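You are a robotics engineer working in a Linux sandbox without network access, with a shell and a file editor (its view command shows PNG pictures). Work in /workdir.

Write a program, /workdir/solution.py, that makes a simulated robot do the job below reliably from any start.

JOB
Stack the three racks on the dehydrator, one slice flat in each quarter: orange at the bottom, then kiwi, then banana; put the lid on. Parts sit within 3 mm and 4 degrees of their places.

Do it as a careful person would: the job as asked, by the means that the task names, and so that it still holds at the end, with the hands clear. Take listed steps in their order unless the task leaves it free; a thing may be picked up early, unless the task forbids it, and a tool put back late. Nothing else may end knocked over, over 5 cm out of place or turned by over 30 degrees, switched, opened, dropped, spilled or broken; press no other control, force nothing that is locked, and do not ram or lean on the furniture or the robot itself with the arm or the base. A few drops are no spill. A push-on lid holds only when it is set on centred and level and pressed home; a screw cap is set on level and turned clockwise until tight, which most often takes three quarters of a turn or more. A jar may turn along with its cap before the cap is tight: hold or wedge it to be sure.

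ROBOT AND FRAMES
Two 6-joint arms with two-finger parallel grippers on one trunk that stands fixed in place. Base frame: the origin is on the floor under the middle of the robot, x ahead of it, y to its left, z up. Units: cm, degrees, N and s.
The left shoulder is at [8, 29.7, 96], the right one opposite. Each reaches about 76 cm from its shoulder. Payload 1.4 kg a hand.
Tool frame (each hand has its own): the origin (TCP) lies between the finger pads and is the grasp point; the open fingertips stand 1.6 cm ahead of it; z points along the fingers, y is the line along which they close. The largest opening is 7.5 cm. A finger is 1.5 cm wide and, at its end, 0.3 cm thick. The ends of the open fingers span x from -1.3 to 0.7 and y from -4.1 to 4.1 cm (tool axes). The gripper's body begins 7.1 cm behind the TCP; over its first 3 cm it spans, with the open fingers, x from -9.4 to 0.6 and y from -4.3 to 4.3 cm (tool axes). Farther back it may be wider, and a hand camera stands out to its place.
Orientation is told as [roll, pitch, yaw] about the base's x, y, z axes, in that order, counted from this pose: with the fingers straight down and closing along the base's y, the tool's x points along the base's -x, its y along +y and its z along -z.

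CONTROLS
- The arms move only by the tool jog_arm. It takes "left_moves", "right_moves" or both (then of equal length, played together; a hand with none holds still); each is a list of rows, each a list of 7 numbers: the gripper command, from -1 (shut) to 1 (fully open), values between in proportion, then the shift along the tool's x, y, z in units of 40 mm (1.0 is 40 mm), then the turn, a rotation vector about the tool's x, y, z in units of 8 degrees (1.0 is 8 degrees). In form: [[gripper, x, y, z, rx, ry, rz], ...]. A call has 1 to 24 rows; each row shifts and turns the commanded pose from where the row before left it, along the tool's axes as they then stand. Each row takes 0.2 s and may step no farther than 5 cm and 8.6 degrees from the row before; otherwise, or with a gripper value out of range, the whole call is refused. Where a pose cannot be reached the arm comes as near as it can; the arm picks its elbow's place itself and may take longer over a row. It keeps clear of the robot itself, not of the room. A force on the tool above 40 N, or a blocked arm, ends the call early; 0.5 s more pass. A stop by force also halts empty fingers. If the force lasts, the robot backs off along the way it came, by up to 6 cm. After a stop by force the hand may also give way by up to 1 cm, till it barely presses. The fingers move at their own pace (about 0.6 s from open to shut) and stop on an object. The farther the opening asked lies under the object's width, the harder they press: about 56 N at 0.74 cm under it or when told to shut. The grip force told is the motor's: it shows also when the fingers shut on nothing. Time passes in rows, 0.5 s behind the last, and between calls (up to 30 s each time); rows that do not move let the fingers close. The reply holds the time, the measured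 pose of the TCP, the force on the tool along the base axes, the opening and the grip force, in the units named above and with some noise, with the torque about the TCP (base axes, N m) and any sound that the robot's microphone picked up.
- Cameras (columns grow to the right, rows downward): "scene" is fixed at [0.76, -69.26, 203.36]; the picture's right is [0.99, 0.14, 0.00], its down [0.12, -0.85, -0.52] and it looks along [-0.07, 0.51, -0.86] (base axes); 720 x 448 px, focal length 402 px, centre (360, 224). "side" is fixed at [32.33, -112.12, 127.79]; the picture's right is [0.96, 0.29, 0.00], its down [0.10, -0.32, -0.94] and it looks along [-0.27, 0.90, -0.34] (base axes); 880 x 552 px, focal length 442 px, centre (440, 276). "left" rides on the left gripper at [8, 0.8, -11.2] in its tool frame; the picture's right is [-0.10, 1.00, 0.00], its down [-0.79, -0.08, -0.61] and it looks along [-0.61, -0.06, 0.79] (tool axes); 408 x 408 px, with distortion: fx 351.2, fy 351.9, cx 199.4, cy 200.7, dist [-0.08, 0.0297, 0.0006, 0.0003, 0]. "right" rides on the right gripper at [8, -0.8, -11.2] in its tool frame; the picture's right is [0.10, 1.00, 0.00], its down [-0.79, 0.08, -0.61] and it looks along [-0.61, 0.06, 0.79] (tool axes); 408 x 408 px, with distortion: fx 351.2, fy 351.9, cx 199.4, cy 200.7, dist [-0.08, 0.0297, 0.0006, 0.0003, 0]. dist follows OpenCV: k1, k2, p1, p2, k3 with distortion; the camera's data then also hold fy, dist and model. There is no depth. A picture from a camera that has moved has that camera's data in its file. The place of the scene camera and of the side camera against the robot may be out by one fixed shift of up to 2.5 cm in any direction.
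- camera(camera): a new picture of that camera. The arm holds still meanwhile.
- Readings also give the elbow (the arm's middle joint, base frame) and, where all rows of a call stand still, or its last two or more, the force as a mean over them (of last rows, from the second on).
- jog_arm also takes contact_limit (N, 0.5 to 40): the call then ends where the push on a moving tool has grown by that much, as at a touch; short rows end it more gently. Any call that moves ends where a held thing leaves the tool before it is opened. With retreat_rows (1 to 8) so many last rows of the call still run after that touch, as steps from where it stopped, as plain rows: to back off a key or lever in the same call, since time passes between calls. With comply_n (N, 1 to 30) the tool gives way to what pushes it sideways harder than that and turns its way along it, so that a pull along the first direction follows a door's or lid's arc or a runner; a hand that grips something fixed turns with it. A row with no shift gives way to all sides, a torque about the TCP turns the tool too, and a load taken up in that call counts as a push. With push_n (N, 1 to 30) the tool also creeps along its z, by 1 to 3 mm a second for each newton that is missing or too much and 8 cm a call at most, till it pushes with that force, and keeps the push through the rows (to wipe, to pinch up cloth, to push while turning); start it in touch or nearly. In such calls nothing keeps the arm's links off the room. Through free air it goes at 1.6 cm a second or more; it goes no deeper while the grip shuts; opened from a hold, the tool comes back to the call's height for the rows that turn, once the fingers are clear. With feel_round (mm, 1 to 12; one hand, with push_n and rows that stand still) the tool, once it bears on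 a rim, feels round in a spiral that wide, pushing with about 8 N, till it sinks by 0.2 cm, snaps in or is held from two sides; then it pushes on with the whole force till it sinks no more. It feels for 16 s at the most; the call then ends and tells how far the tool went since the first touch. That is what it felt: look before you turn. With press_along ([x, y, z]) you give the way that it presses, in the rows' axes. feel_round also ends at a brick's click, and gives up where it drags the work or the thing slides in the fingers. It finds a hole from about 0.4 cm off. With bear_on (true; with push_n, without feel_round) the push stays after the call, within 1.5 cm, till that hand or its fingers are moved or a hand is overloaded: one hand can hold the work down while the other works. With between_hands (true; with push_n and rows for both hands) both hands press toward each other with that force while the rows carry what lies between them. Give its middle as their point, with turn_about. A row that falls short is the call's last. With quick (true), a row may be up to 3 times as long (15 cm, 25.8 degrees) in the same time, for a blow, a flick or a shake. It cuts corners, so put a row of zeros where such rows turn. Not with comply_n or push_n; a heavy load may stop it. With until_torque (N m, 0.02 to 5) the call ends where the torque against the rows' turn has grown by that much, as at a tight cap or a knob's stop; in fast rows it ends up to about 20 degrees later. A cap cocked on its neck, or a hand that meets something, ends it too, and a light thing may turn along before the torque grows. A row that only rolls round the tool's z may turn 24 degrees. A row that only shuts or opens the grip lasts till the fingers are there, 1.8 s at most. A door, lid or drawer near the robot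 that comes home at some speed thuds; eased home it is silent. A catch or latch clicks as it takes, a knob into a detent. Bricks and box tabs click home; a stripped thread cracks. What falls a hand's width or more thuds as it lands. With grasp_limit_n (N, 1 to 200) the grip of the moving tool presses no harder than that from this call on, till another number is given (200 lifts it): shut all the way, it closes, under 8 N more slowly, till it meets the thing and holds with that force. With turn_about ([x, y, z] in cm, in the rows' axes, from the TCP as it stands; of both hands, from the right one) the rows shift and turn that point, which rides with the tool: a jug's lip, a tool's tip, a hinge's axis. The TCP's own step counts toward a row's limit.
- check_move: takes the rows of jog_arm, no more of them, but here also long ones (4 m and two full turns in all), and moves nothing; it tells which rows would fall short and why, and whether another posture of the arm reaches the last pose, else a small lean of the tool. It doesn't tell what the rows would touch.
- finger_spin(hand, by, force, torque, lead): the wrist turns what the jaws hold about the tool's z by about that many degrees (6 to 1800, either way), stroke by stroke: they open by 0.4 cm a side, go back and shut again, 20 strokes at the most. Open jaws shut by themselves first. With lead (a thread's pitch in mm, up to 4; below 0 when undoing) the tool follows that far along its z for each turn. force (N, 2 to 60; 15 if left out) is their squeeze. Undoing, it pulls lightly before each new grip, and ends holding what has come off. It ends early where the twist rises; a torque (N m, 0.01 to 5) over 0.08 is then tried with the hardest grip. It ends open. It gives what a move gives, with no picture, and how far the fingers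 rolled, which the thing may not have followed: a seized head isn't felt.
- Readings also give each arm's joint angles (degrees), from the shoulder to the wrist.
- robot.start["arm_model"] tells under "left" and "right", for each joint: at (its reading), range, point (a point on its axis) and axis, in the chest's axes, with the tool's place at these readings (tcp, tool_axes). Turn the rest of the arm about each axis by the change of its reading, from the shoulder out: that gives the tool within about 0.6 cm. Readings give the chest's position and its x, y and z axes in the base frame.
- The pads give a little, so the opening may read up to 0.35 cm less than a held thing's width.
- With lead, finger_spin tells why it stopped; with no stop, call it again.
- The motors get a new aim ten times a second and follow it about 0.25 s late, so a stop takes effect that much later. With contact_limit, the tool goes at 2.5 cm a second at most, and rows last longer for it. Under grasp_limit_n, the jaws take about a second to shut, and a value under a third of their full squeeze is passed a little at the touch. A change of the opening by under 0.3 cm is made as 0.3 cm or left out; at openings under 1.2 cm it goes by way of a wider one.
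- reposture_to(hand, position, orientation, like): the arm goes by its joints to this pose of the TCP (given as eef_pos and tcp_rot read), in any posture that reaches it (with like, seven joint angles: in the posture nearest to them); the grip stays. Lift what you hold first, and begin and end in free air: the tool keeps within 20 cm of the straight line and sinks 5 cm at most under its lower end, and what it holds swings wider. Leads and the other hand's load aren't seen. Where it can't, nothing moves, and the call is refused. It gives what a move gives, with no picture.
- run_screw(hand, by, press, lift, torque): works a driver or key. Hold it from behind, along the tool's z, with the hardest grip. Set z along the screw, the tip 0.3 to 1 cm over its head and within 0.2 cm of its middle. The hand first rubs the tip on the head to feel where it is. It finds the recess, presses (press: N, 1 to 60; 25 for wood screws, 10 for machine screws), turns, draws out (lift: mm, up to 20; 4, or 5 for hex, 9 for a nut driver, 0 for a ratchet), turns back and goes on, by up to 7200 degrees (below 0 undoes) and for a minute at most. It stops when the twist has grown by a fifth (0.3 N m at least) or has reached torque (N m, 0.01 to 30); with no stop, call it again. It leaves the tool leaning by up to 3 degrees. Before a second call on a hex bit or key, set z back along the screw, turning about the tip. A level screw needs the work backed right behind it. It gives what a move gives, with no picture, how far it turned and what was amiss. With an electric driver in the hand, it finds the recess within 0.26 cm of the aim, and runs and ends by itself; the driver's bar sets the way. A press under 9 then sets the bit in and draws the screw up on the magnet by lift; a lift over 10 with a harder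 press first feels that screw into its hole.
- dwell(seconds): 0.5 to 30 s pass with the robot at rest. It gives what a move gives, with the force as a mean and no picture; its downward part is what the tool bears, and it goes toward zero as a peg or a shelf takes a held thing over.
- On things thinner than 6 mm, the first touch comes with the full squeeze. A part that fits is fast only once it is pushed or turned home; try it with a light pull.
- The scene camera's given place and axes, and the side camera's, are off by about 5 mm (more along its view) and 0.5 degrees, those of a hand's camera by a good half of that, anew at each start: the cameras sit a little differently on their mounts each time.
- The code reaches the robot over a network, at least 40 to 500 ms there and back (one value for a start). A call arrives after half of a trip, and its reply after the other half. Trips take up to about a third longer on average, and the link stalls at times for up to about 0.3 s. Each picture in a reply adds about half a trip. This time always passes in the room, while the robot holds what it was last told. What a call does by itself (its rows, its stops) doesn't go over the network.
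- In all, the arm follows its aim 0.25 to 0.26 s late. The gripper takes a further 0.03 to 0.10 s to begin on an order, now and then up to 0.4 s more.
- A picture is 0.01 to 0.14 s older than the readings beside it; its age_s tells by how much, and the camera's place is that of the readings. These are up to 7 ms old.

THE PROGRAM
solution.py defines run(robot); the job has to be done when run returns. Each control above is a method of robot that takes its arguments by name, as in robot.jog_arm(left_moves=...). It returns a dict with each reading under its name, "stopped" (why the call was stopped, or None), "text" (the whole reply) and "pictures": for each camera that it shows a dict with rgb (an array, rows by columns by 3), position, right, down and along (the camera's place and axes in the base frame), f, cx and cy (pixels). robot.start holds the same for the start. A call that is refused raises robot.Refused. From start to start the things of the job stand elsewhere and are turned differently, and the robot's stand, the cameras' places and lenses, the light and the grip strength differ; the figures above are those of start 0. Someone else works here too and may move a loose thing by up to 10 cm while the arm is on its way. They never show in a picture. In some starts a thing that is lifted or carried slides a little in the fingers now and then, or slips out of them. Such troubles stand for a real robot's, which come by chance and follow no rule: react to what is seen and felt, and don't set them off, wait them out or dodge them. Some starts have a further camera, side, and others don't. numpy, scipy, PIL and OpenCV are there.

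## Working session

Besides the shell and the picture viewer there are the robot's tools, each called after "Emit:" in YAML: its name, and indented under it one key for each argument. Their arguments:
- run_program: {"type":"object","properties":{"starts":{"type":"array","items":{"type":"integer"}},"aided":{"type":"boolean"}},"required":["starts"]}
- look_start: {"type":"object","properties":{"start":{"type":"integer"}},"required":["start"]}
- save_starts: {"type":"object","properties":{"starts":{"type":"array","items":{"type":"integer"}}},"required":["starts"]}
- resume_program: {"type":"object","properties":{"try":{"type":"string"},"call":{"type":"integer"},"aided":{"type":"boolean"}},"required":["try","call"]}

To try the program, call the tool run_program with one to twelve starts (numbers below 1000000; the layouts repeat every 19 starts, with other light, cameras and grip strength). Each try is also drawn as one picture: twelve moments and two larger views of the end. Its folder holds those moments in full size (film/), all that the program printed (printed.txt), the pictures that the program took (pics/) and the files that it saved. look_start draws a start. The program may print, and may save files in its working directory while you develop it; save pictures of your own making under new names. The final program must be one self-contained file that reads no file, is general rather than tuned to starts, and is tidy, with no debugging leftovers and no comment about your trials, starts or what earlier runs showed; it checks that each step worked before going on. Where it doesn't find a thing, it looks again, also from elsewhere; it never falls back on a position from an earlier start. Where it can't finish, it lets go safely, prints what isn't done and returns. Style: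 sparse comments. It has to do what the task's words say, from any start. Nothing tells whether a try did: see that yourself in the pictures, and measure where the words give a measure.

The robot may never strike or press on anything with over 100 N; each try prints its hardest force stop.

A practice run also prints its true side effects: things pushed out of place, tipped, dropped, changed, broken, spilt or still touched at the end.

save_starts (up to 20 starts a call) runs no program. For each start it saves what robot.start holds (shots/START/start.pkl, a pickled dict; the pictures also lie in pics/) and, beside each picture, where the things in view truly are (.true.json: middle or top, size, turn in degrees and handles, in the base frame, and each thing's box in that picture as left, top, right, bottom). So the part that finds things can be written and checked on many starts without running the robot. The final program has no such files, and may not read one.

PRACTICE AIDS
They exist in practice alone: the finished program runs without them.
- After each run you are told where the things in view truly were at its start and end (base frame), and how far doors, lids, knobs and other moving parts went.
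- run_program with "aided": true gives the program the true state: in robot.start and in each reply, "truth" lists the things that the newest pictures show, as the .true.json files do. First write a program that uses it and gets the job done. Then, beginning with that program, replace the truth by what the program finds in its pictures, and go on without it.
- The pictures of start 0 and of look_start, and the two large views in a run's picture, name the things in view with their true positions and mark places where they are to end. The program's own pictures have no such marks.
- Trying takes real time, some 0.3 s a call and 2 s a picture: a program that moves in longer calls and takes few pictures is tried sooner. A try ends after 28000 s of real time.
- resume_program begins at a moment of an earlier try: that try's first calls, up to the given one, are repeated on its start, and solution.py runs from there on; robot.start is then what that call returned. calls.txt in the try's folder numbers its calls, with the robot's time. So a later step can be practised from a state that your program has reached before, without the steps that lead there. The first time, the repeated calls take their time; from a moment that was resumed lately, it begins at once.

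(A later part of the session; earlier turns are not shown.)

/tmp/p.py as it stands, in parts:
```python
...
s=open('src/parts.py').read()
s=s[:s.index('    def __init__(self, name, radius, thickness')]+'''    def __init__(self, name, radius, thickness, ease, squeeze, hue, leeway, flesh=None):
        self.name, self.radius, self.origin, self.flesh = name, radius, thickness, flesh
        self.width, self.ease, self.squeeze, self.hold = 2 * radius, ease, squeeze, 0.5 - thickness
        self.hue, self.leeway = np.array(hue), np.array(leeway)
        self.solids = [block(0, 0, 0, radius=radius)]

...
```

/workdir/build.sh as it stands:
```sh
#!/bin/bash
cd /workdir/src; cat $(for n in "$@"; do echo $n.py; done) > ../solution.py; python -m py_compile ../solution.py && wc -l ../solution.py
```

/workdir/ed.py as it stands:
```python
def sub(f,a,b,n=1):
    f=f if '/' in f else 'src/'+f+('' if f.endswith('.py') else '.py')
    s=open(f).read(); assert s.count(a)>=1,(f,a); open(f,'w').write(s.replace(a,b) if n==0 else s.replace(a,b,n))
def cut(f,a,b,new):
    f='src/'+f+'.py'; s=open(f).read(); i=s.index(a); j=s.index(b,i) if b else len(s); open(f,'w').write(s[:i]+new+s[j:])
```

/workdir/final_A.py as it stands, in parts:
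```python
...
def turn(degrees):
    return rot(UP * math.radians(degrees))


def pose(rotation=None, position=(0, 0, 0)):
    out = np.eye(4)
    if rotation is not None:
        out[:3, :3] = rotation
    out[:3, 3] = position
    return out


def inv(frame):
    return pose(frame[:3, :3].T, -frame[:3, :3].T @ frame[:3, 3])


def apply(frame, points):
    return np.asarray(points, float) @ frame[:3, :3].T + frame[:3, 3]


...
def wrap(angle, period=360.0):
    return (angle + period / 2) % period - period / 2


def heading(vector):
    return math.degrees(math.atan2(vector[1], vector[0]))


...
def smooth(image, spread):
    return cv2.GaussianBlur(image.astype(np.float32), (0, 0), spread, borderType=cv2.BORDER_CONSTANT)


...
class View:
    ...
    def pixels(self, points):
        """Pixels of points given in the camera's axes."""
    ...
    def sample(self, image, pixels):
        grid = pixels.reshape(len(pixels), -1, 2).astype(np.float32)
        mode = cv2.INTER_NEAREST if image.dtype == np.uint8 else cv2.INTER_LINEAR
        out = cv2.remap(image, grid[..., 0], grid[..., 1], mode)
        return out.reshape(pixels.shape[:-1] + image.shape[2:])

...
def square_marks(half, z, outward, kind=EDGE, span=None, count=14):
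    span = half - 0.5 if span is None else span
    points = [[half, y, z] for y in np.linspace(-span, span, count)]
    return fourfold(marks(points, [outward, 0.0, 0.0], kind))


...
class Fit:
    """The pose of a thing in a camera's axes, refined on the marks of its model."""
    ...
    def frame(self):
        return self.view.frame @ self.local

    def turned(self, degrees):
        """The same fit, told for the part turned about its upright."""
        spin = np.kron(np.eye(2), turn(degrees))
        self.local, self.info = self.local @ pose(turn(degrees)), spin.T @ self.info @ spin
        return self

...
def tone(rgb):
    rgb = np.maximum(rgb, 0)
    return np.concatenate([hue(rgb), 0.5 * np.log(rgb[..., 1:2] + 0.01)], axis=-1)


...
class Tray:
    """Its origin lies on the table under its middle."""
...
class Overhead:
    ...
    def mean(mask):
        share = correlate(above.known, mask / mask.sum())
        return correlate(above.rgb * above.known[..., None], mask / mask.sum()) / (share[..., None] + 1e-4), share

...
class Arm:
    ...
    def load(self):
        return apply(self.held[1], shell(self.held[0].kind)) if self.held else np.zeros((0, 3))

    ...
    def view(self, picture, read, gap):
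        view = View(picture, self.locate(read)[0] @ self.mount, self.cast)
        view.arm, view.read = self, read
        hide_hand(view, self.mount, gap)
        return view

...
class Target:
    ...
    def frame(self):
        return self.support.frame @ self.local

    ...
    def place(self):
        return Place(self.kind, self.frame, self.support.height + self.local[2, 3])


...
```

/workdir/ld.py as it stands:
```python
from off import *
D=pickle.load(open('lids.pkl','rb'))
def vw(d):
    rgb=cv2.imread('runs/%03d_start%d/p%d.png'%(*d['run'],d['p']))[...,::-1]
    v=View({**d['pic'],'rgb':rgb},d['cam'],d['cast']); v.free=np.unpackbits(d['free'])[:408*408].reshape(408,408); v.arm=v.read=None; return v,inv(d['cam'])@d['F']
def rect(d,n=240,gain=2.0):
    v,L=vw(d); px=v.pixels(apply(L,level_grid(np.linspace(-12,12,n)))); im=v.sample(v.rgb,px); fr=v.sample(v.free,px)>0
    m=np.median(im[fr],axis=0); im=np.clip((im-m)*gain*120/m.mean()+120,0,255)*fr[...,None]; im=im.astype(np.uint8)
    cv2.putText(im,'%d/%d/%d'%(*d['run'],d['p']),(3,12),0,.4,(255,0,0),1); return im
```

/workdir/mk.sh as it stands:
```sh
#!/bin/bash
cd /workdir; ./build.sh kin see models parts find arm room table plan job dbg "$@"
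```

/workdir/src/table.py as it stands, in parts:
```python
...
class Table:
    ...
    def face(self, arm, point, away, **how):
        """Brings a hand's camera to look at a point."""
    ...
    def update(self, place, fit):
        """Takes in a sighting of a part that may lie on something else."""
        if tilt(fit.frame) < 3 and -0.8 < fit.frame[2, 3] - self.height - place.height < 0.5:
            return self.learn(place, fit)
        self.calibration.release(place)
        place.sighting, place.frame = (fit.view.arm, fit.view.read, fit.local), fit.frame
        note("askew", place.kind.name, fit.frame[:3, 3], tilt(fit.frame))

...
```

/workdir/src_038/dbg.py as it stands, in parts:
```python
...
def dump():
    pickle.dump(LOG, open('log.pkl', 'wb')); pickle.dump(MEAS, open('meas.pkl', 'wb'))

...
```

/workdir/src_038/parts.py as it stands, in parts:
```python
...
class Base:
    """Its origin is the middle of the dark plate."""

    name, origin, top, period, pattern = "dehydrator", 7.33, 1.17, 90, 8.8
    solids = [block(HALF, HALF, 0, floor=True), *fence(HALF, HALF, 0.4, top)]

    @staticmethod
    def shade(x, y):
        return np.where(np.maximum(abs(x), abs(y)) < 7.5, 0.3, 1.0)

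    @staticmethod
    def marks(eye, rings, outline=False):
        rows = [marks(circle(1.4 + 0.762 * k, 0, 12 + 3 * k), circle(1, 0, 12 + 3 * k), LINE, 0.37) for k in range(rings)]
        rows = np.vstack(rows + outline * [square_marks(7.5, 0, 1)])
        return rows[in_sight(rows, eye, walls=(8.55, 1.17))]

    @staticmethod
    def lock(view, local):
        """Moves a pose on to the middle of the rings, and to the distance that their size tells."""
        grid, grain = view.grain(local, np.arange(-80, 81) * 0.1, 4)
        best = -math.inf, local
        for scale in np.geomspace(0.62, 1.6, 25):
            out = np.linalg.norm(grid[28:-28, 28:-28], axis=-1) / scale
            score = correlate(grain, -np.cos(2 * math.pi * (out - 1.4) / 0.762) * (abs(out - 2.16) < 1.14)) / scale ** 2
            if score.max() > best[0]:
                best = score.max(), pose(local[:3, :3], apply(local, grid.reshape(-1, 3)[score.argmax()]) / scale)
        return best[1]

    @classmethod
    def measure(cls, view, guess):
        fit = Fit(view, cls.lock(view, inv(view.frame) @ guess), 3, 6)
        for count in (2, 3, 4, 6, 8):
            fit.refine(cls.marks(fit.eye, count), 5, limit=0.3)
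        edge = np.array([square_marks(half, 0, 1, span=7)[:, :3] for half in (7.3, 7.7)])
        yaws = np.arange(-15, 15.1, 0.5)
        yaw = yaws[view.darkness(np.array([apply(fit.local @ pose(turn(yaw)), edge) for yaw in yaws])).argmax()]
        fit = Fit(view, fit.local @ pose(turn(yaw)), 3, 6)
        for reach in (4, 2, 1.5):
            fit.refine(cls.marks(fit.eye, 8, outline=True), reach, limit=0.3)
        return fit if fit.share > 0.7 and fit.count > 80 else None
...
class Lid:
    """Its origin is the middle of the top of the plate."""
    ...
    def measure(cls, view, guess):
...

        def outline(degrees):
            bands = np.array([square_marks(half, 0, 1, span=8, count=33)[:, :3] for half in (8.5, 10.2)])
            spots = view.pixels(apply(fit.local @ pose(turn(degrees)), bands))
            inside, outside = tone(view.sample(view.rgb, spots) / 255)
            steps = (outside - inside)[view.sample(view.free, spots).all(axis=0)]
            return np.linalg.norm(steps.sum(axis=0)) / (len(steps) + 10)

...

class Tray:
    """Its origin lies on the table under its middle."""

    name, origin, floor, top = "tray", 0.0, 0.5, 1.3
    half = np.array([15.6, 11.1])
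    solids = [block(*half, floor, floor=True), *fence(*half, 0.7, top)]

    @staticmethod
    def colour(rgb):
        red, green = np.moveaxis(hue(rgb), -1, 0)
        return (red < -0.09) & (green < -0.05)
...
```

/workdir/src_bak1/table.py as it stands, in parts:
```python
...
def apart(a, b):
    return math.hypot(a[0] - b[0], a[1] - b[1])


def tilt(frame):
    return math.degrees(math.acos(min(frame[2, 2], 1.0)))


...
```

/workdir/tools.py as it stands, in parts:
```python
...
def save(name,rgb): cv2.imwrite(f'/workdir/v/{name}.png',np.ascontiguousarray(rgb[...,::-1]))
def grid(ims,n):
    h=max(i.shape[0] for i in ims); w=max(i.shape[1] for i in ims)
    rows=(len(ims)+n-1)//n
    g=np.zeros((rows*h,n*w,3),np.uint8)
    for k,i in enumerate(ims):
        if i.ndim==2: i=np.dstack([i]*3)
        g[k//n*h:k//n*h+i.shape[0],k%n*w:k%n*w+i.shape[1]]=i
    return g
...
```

View /workdir/v/g.png

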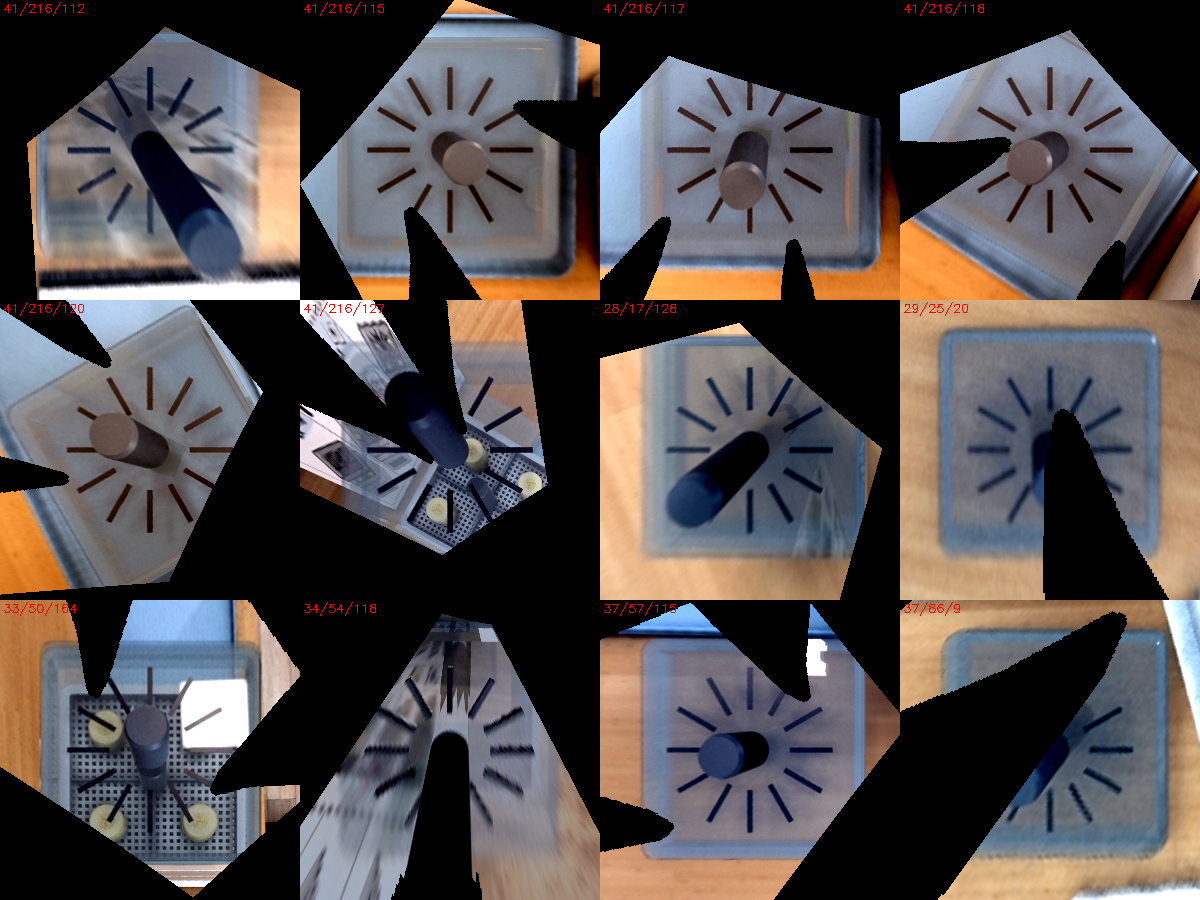

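```bash
cd /workdir && cat > ld1.py <<'E'
from ld import *
AC=np.arange(7.2,10.61,0.1)
S=[]
for d in D:
    v,L=vw(d); rgb=smooth(v.rgb,0.6); out=[];frs=[]
    bands=np.array([square_marks(h,0,1,span=7.6,count=40)[:,:3] for h in AC])
    for deg in (0,30,-30):
        px=v.pixels(apply(L@pose(turn(deg)),bands)); out.append(v.sample(rgb,px)); frs.append(v.sample(v.free,px))
    S.append((np.array(out,np.float16),np.array(frs),inv(L)[:3,3]))
pickle.dump(S,open('lidstrips.pkl','wb'))
E
time python3 ld1.py; cat > ld2.py <<'E'
from ld import *
S=pickle.load(open('lidstrips.pkl','rb')); AC=np.arange(7.2,10.61,0.1)
def lines(s,lo=7.8,hi=9.4,clip=0.02,k=2):
    t=np.log(s[0].astype(np.float32)+10); fr=s[1]; m=(AC[:-k]>lo-.01)&(AC[k:]<hi+.01)
    g=np.tanh((t[:,k:]-t[:,:-k])/clip)[:,m]; ok=(fr[:,k:]*fr[:,:-k])[:,m]
    g=(g*ok[...,None]).reshape(3,-1,4,40,3).sum(3); n=ok.reshape(3,-1,4,40).sum(3)
    return (np.abs(g).mean(-1).sum(2)/(n.sum(2)+10)).mean(1)
def step(s,a=8.8,b=9.3,clip=0.04):
    t=np.log(s[0].astype(np.float32)+10).mean(-1); i,j=(np.abs(AC-x).argmin() for x in (a,b)); ok=s[1][:,i]*s[1][:,j]
    return (np.clip((t[:,j]-t[:,i])/clip,-1,1)*ok).sum(1)/(ok.sum(1)+10)
def old(s):
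    t=tone(s[0].astype(np.float32)/255); i,j=(np.abs(AC-x).argmin() for x in (8.5,10.2)); ok=s[1][:,i]*s[1][:,j]
    return np.linalg.norm(((t[:,j]-t[:,i])*ok[...,None]).sum(1),axis=1)/(ok.sum(1)+10)
away=np.array([np.linalg.norm(s[2]) for s in S]); held=away<16.2; z=np.array([d['F'][2,3] for d in D])
if __name__=='__main__':
    A,B,C=(np.array([f(s) for s in S]) for f in (lines,step,old))
    print(np.histogram(away,[0,14,15,16,17,18,19,20,25,30,40,50,80])[0])
    for name,m in (('held',held),('stack',~held&(z>85)),('low',~held&(z<85))):
        print(name,m.sum(),'lines!=0',(A[m].argmax(1)!=0).sum(),'step!=0',(B[m].argmax(1)!=0).sum(),'old!=0',(C[m].argmax(1)!=0).sum())
    bad=np.flatnonzero(~held&(A.argmax(1)!=0)); print(len(bad))
    for k in bad[:24]: print(k,D[k]['run'],D[k]['p'],round(away[k]),A[k].round(2),B[k].round(2))
    save('g',grid([rect(D[k],200) for k in bad[:24]],6))
E
python3 ld2.py
```

```text
[  2 104 152   2   0   0  13 401  35  18 135 129]
held 260 lines!=0 23 step!=0 121 old!=0 30
stack 135 lines!=0 0 step!=0 5 old!=0 0
low 596 lines!=0 14 step!=0 305 old!=0 11
14
46 (28, 3) 131 22 [0.13 0.49 0.09] [-0.05  0.03  0.03]
94 (28, 4) 109 22 [0.09 0.1  0.55] [-0.05  0.1  -0.17]
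227 (33, 38) 119 22 [0.12 0.47 0.12] [ 0.03 -0.21  0.01]
340 (33, 52) 126 22 [0.11 0.11 0.45] [ 0.07  0.03 -0.09]
380 (34, 45) 3 47 [0.2  0.14 0.33] [0.17 0.04 0.5 ]
862 (41, 212) 144 22 [0.11 0.49 0.1 ] [ 0.03 -0.1   0.01]
907 (41, 216) 3 47 [0.25 0.13 0.32] [0.19 0.02 0.28]
914 (41, 216) 118 22 [0.1  0.13 0.42] [ 0.05 -0.08 -0.25]
915 (41, 216) 120 21 [0.12 0.54 0.09] [0.14 0.31 0.04]
917 (41, 216) 124 20 [0.12 0.47 0.12] [ 0.05 -0.45  0.03]
918 (41, 216) 126 21 [0.11 0.54 0.09] [0.17 0.31 0.03]
923 (41, 216) 131 22 [0.1  0.47 0.09] [-0.04 -0.21  0.03]
925 (41, 216) 135 21 [0.11 0.13 0.46] [ 0.06  0.1  -0.38]
926 (41, 216) 137 21 [0.11 0.51 0.09] [0.18 0.22 0.08]
real	0m13.492s
user	0m12.975s
sys	0m0.555s
```

View /workdir/v/g.png

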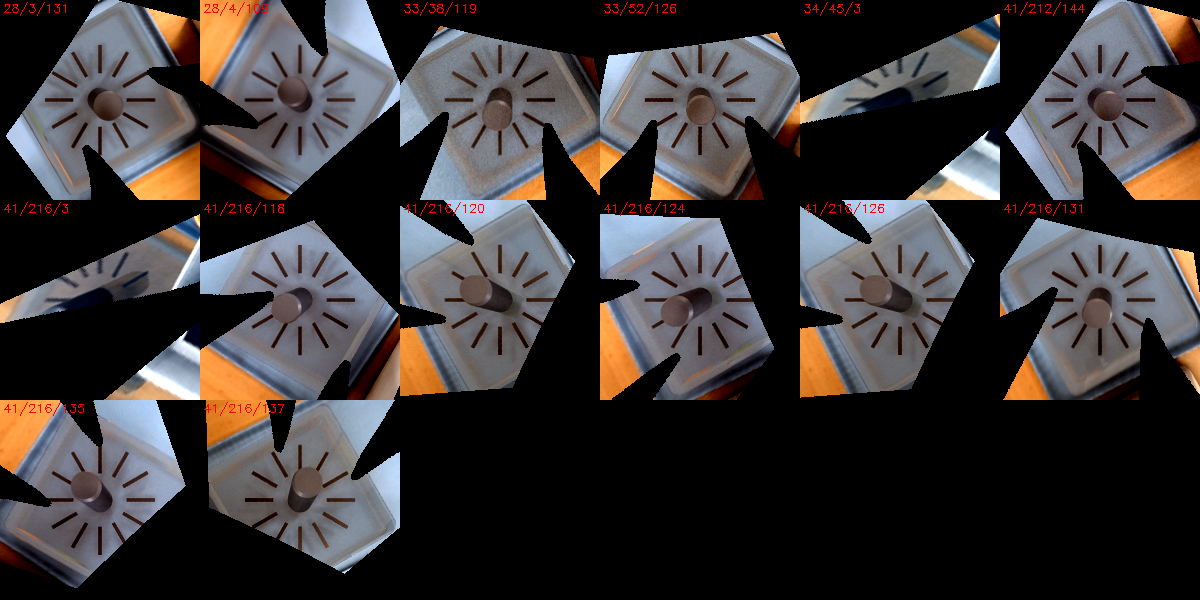

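```bash
cd /workdir && cat > ld3.py <<'E'
from ld2 import *
A=np.array([lines(s) for s in S]); lab=A.argmax(1); lab[[380,907]]=0
def ratio(A):
    t=A[np.arange(len(A)),lab]; o=A.copy(); o[np.arange(len(A)),lab]=-1; return t/o.max(1)
near=~held&(away<36); far=away>=36
for kw in ({},dict(clip=0.01),dict(clip=0.04),dict(k=1,clip=.01),dict(k=3),dict(lo=7.4),dict(lo=8.0,hi=9.2),dict(hi=9.8)):
    r=ratio(np.array([lines(s,**kw) for s in S])); print(kw,'near',np.sort(r[near])[[0,1,3,10,200]].round(2),'far',np.sort(r[far])[[0,1,2,3,10,130]].round(2))
r=ratio(np.array([old(s) for s in S])); print('old near',np.sort(r[near])[[0,1,3,10,200]].round(2),'far',np.sort(r[far])[[0,1,2,3,10,130]].round(2))
r=ratio(A); r[held]=99; w=np.argsort(r)[:12]
for k in w: print(k,D[k]['run'],D[k]['p'],round(away[k]),A[k].round(2))
save('g',grid([rect(D[k],200) for k in w],6))
E
python3 ld3.py
```

```text
{} near [1.38 1.64 1.73 1.84 3.71] far [0.61 0.76 1.74 2.35 2.64 3.91]
{'clip': 0.01} near [1.35 1.57 1.64 1.75 3.36] far [0.58 0.68 1.66 2.09 2.31 3.47]
{'clip': 0.04} near [1.45 1.72 1.81 1.98 4.13] far [0.66 0.89 1.72 2.17 2.78 4.32]
{'k': 1, 'clip': 0.01} near [1.31 1.52 1.62 1.76 3.53] far [0.63 0.78 1.76 2.38 2.63 3.8 ]
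{'k': 3} near [1.38 1.67 1.69 1.8  3.57] far [0.57 0.69 1.69 2.28 2.49 3.69]
{'lo': 7.4} near [1.37 1.52 1.57 1.74 3.6 ] far [0.65 0.81 1.59 2.11 2.33 3.49]
{'lo': 8.0, 'hi': 9.2} near [1.35 1.7  1.73 1.9  4.05] far [0.56 0.73 1.84 2.2  2.71 4.11]
{'hi': 9.8} near [1.29 1.45 1.72 1.83 3.38] far [0.61 0.72 1.75 2.28 2.63 3.77]
old near [0.12 0.16 0.52 0.7  2.53] far [0.79 0.82 1.48 1.76 2.08 4.02]
380 (34, 45) 3 47 [0.2  0.14 0.33]
907 (41, 216) 3 47 [0.25 0.13 0.32]
526 (37, 22) 139 21 [0.31 0.14 0.23]
299 (33, 48) 119 21 [0.3  0.17 0.18]
528 (37, 22) 142 21 [0.32 0.19 0.12]
146 (29, 29) 121 20 [0.3  0.17 0.14]
657 (38, 105) 127 21 [0.33 0.19 0.17]
818 (38, 64) 3 47 [0.35 0.2  0.13]
454 (34, 67) 106 21 [0.31 0.17 0.17]
603 (37, 86) 119 22 [0.3  0.13 0.17]
29 (28, 26) 112 20 [0.34 0.1  0.19]
601 (37, 86) 115 21 [0.32 0.17 0.18]
```

View /workdir/v/g.png

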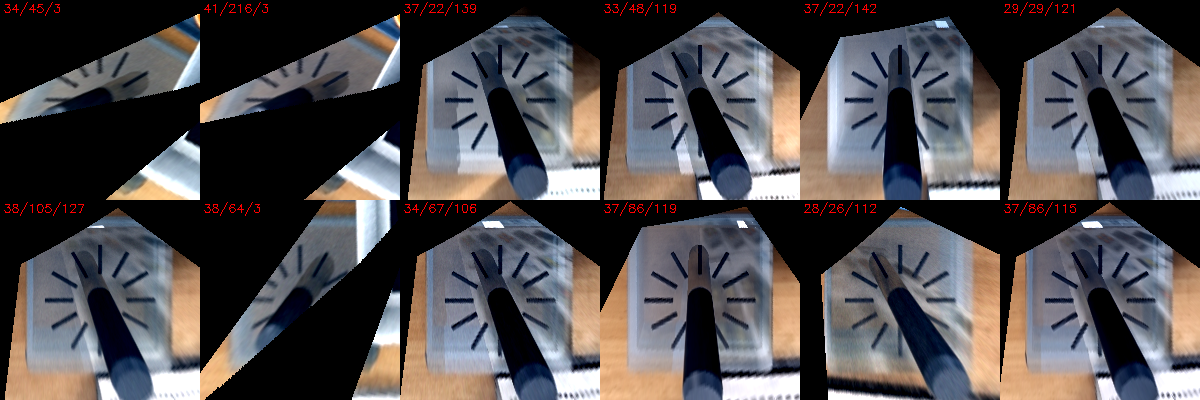

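```bash
cd /workdir && python3 - <<'E'
from ed import *
cut('parts',"\n        def outline(degrees):\n            bands = np.array([square_marks(half, 0, 1, span=8,","\n\nclass Tray","""        return fit.turned(max((0, 30, -30), key=lambda by: cls.rim(view, fit.local @ pose(turn(by))) * (1 if by else 1.3)))
""")
sub('parts',"""    @classmethod
    def measure(cls, view, guess):
        fit = Fit(view, inv(view.frame) @ guess, 1.5, 4)
""",'''    @staticmethod
    def rim(view, local):
        """How clearly fine lines run along the sides; the slots leave open which way these face."""
        bands = np.array([square_marks(half, 0, 1, span=7.6, count=40)[:, :3] for half in np.linspace(8.0, 9.2, 13)])
        spots = view.pixels(apply(local, bands))
        logs, free = np.log(view.sample(smooth(view.rgb, 0.6), spots) + 10), view.sample(view.free, spots)
        shown = free[2:] * free[:-2]
        steps = np.tanh((logs[2:] - logs[:-2]) / 0.04) * shown[..., None]
        return np.mean(abs(steps.reshape(-1, 4, 40, 3).sum(axis=2)).sum(axis=(1, 2)) / (shown.sum(axis=1) + 10))

    @classmethod
    def measure(cls, view, guess):
        fit = Fit(view, inv(view.frame) @ guess, 1.5, 4)
''')
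E
grep -n "def rim" -B2 -A24 src/parts.py; cat > ld4.py <<'E'
from ld2 import *
A=np.array([lines(s) for s in S]); lab=A.argmax(1); lab[[380,907]]=0; bad=[]; n=0
rng=np.random.default_rng(0)
for k,d in enumerate(D):
    if held[k]: continue
    v,L=vw(d); T=d['F']@pose(turn((0,30,-30)[lab[k]]))
    f=Lid.measure(v,T@pose(turn(rng.choice([30,-30])))); n+=1
    if not f or abs(wrap(heading(f.frame[:3,0])-heading(T[:3,0]),90))>5: bad.append((k,bool(f)))
print(n,bad)
E
time python3 ld4.py
```

```text
193-
194-    @staticmethod
195:    def rim(view, local):
196-        """How clearly fine lines run along the sides; the slots leave open which way these face."""
197-        bands = np.array([square_marks(half, 0, 1, span=7.6, count=40)[:, :3] for half in np.linspace(8.0, 9.2, 13)])
198-        spots = view.pixels(apply(local, bands))
199-        logs, free = np.log(view.sample(smooth(view.rgb, 0.6), spots) + 10), view.sample(view.free, spots)
200-        shown = free[2:] * free[:-2]
201-        steps = np.tanh((logs[2:] - logs[:-2]) / 0.04) * shown[..., None]
202-        return np.mean(abs(steps.reshape(-1, 4, 40, 3).sum(axis=2)).sum(axis=(1, 2)) / (shown.sum(axis=1) + 10))
203-
204-    @classmethod
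205-    def measure(cls, view, guess):
206-        fit = Fit(view, inv(view.frame) @ guess, 1.5, 4)
207-        for reach in (14, 8, 5, 3, 2):
208-            fit.refine(cls.marks(fit.eye), reach, limit=0.9, faint=0.08)
209-        if fit.share < 0.7 or fit.count < 30:
210-            return None
211-        return fit.turned(max((0, 30, -30), key=lambda by: cls.rim(view, fit.local @ pose(turn(by))) * (1 if by else 1.3)))
212-
213-
214-class Tray:
215-    """Its origin lies on the table under its middle."""
216-
217-    name, origin, floor, top = "tray", 0.0, 0.5, 1.3
218-    half = np.array([15.6, 11.1])
219-    solids = [block(*half, floor, floor=True), *fence(*half, 0.7, top)]
731 [(380, True), (907, True)]
real	0m30.453s
user	0m29.784s
sys	0m0.801s
```

```bash
cd /workdir && python3 - <<'E'
from ed import *
sub('table',"""        if tilt(fit.frame) < 3 and -0.8 < fit.frame[2, 3] - self.height - place.height < 0.5:
""","""        astray = self.tray and place.height == place.kind.origin and apart(self.tray.centre, fit.frame[:3, 3]) < Tray.half[0]
        if tilt(fit.frame) < 3 and -0.8 < fit.frame[2, 3] - self.height - place.height < 0.5 and not astray:
""")
E
grep -n "def update" -A10 src/table.py; python3 fin.py 041 | sed -E 's/ ([okb])[0-9.]+\/([0-9.]+)/ \2/g'; grep -n "did not go down" -B9 runs/041_start212/notes.txt | cut -c1-170
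```

```text
114:    def update(self, place, fit):
115-        """Takes in a sighting of a part that may lie on something else."""
116-        astray = self.tray and place.height == place.kind.origin and apart(self.tray.centre, fit.frame[:3, 3]) < Tray.half[0]
117-        if tilt(fit.frame) < 3 and -0.8 < fit.frame[2, 3] - self.height - place.height < 0.5 and not astray:
118-            return self.learn(place, fit)
119-        self.calibration.release(place)
120-        place.sighting, place.frame = (fit.view.arm, fit.view.read, fit.local), fit.frame
121-        note("askew", place.kind.name, fit.frame[:3, 3], tilt(fit.frame))
122-
123-    def find_fallen(self, kind, view, point):
124-        """Looks round a point for a part that lies on the table or on anything else."""
201 R83.8(0,0,0d,t0) 0.6 1.3 1.0 0.9 | R87.1(-1,1,0d,t0) 1.5 0.6 1.3 1.3 | R90.4(-1,1,0d,t0) 0.6 0.6 0.6 0.6
212 R83.8(0,0,0d,t0) 1.4 1.1 0.6 0.4 | R87.1(0,0,0d,t0) 1.7 0.6 1.7 0.4 | R90.4(0,0,0d,t0) 0.6 0.4 1.1 1.2
213 R83.8(1,0,0d,t0) 1.1 1.8 2.5 1.2 | R87.1(1,0,0d,t0) 1.5 1.2 1.2 0.8 | R90.4(1,0,0d,t0) 0.8 1.2 2.5 0.8 | L75.9(395,257,-22d,t0)
214 R83.8(-1,-0,0d,t0) 0.2 1.6 0.2 | R87.1(0,0,0d,t0) 0.2 0.2 0.2 1.6 | R90.4(0,0,-1d,t0) 2.2 1.2 1.6 0.2 | L93.6(0,0,-1d,t0)
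215 R83.8(0,1,0d,t0) 1.4 1.6 0.6 0.9 | R87.1(0,1,0d,t0) 0.9 0.5 0.6 0.9 | R90.4(0,0,0d,t0) 0.9 0.9 0.9 0.6
216 R83.8(-0,1,0d,t0) 0.9 1.4 1.4 0.9 | R87.1(0,0,0d,t0) 0.5 0.5 0.5 0.9 | R90.4(-0,1,0d,t0) 0.6 0.5 0.9 0.9
217 R83.8(-1,1,-1d,t0) 1.0 1.5 2.2 1.0 | R87.1(-1,1,-1d,t0) 2.2 0.1 2.0 2.1 | R90.4(0,0,-1d,t0) 1.0 1.3 1.3 2.0
218 R83.8(-1,0,0d,t0) 1.8 1.2 1.8 1.4 | R87.1(-2,-1,0d,t0) 1.4 1.8 1.4 0.8 | R90.4(-1,0,0d,t0) 0.8 0.3 1.4 1.2
219 R83.8(1,-0,0d,t0) 0.4 1.2 1.0 1.6 | R87.1(1,1,0d,t0) 2.8 1.7 0.6 1.2 | R90.4(0,1,0d,t0) 0.6 1.6 1.1 0.4
220 R83.8(0,0,0d,t0) 0.6 0.6 1.5 0.6 | R87.1(-1,1,0d,t0) 1.5 0.5 0.9 1.3 | R90.4(-1,1,0d,t0) 0.9 1.3 1.3 1.3 | L75.9(254,258,-5d,t0)
223 R83.8(1,-1,0d,t0) 1.6 1.1 0.6 1.9 | R87.1(1,-1,-1d,t0) 1.9 1.1 0.6 0.6 | R90.4(0,0,-1d,t0) 1.1 1.8 2.0 1.1
239 R83.8(0,0,0d,t0) 1.5 0.5 1.3 0.6 | R87.1(-1,-0,0d,t0) 1.5 0.6 1.3 1.9 | R90.4(-0,1,0d,t0) 0.9 1.3 1.0 0.5
199-[482 826 p98] FINAL [-1.41 -0.41] [-1.03  1.18] [-0.55  0.6 ] [0.07 0.07]
200-[482 826 p98] MOVE rack left 3.53 lean 40 [71.83 34.31 74.49] to [55.28  9.21 88.89]  True
201-[484 832 p99] seen rack [-0.5 -0.9  0.4 -0.2 -0.1 -0.1] err[-2. -8.  2.] t0
202-[492 842 p99] at grasp [ 3.9  0.2  1.3 -0.1  0.7 -0.1] lag [-1.5 -1.6 -0.8  0.2 -0.1  0.1] F [-1.9, -0.6, 0.1]
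203-[497 851 p100] load 0.95 580 [-0.1 -0.   1.  -0.3 -0.1  0.2] err[-3. -4.  3.] t1 27.90
204-[503 858 p100] lower [-6.7  0.4 -3.7 -0.2 -1.2 -0.6] 0.72 F [0.6, -0.4, 4.6]
205-[504 860 p100] lower [-7.1  0.3 -2.7 -0.2 -1.7 -0.9] 0.67 F [0.1, -0.3, 6.3]
206-[505 860 p101] load 0.90 561 [ 0.   0.2 -0.3  1.3  0.5  3.1] err[-3. -3.  1.] t1 26.50
207-[505 860 p101] sits [0.4  0.17 0.65] [0.59 0.58 0.72 0.73] T[56.0, 9.7, 91.1] 3 t1 T[55.7, 9.7, 78.2] 89 t0
208:[505 860 p101] TROUBLE the rack did not go down
```

```bash
cd /workdir && cat src/exp20.py; ls runs/041_start216/ck5[89]*; echo "RESUME = '/workdir/runs/041_start216/ck591.pkl'" > src/exp25.py; ./mk.sh exp25
```

```text
RESUME='/workdir/runs/027_start17/ck664.pkl'
runs/041_start216/ck592.pkl
runs/041_start216/ck598.pkl
2403 ../solution.py
```

```bash
cd /workdir && echo "RESUME = '/workdir/runs/041_start216/ck592.pkl'" > src/exp25.py; ./mk.sh exp25
```

```text
2403 ../solution.py
```

Emit:
resume_program:
  try: "041_start216"
  call: 592
  aided: true

```text
start 216: the program ran to its end; ended at 1007 s after 28 calls; force stops 0; side effects: none; picture: runs/042_start216/film.png
truly, at the start (base frame, cm): dehydrator base middle [55.0, 19.4, 78.2], turned -98.0 degrees; drying rack middle [53.1, 42.4, 76.0], turned -23.0 degrees; orange slice middle [56.0, 3.1, 75.0], turned 79.0 degrees; orange slice middle [54.5, -4.1, 75.0], turned 129.0 degrees; orange slice middle [53.1, -11.4, 75.0], turned 179.0 degrees; orange slice middle [60.8, -21.7, 74.5], turned -1.0 degrees; drying rack middle [76.8, 43.2, 76.0], turned -98.0 degrees; kiwi slice middle [49.1, 4.5, 75.0], turned 79.0 degrees; kiwi slice middle [47.7, -2.8, 75.0], turned 129.0 degrees; kiwi slice middle [46.2, -10.0, 75.0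], turned 179.0 degrees; kiwi slice middle [44.8, -17.3, 75.0], turned -131.0 degrees; drying rack middle [59.4, 64.4, 76.0], turned -97.0 degrees; banana slice middle [43.0, 7.5, 75.1], turned 60.0 degrees; banana slice middle [41.6, 0.6, 75.1], turned -97.0 degrees; banana slice middle [40.4, -8.9, 75.1], turned 179.0 degrees; banana slice middle [38.9, -16.1, 75.1], turned -131.0 degrees
truly, at the end (base frame, cm): dehydrator base middle [55.0, 19.4, 78.2], turned -98.0 degrees; drying rack middle [55.1, 19.4, 83.8], turned -98.0 degrees; orange slice middle [58.8, 14.4, 82.7], turned -19.0 degrees; orange slice middle [51.4, 24.3, 82.7], turned -179.0 degrees; orange slice middle [59.9, 23.0, 82.7], turned -93.0 degrees; orange slice middle [50.0, 15.6, 82.7], turned 34.0 degrees; drying rack middle [55.1, 19.5, 90.4], turned -98.0 degrees; kiwi slice middle [50.1, 15.7, 86.0], turned 71.0 degrees; kiwi slice middle [51.3, 24.3, 86.0], turned 171.0 degrees; kiwi slice middle [59.9, 23.1, 86.0], turned -139.0 degrees; kiwi slice middle [58.8, 14.5, 86.0], turned -110.0 degrees; drying rack middle [55.0, 19.4, 87.1], turned -98.0 degrees; banana slice middle [58.7, 14.4, 89.4], turned 2.0 degrees; banana slice middle [51.3, 24.4, 89.4], turned -65.0 degrees; banana slice middle [49.9, 15.6, 89.4], turned -149.0 degrees; banana slice middle [60.0, 23.2, 89.4], turned -84.0 degrees
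```

```bash
cd /workdir; ls -d runs/04[2-9]*; grep -v " ck$" runs/042_start216/notes.txt | cut -c1-170; tail -3 solution.py
```

```text
runs/042_start216
[594 964 p0] askew lid [47.07 -1.94 76.01] 0.08
[596 968 p1] FINAL [-0.24 -0.94] [-1.28 -1.25] [0.2  0.61] [ 0.16 -0.36]
[596 968 p1] MOVE lid left 6.51 lean 28 [47.07 -1.94 76.01] to [54.55 19.44 93.29]  True
[598 975 p2] askew lid [47.18 -1.84 76.05] 0.16
[598 975 p2] seen lid [0. 0. 0. 0. 0. 0.] None
[601 980 p2] at grasp [0.4 0.2 0.4 0.2 0.1 0.2] lag [-0.9  1.2  0.6  0.2 -0.   0.2] F [-1.9, 1.8, -0.5]
[606 989 p3] load 0.93 67 [-0.7 -0.4  1.5 -0.   0.2  0.1] None 25.60
[611 995 p3] lower [-1.6  0.1 -2.   0.1  0.  -0.2] 0.25 F [0.0, -0.8, -1.3]
[612 996 p3] lower [-1.   0.5  0.1  0.1 -0.3  0. ] 0.04 F [-0.4, -0.2, 3.0]
[613 996 p4] load 0.93 67 [-0.  -0.  -0.   0.   0.1  0. ] None 25.90
[613 996 p4] sits [ 0.07 -0.08  0.04] [0.07 0.05 0.01 0.03] T[55.1, 19.5, 90.4] 82 t0 T[55.0, 19.4, 78.2] 82 t0
[619 1002 p6] sits [ 0.12 -0.09 -0.06] [-0.08 -0.07 -0.05 -0.05] T[55.1, 19.5, 90.4] 82 t0 T[55.0, 19.4, 78.2] 82 t0
[619 1002 p6] DONE
    finally:
        dump()
RESUME = '/workdir/runs/041_start216/ck592.pkl'
```

```bash
cd /workdir && ./mk.sh && tail -2 solution.py
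```

```text
2402 ../solution.py
    finally:
        dump()
```

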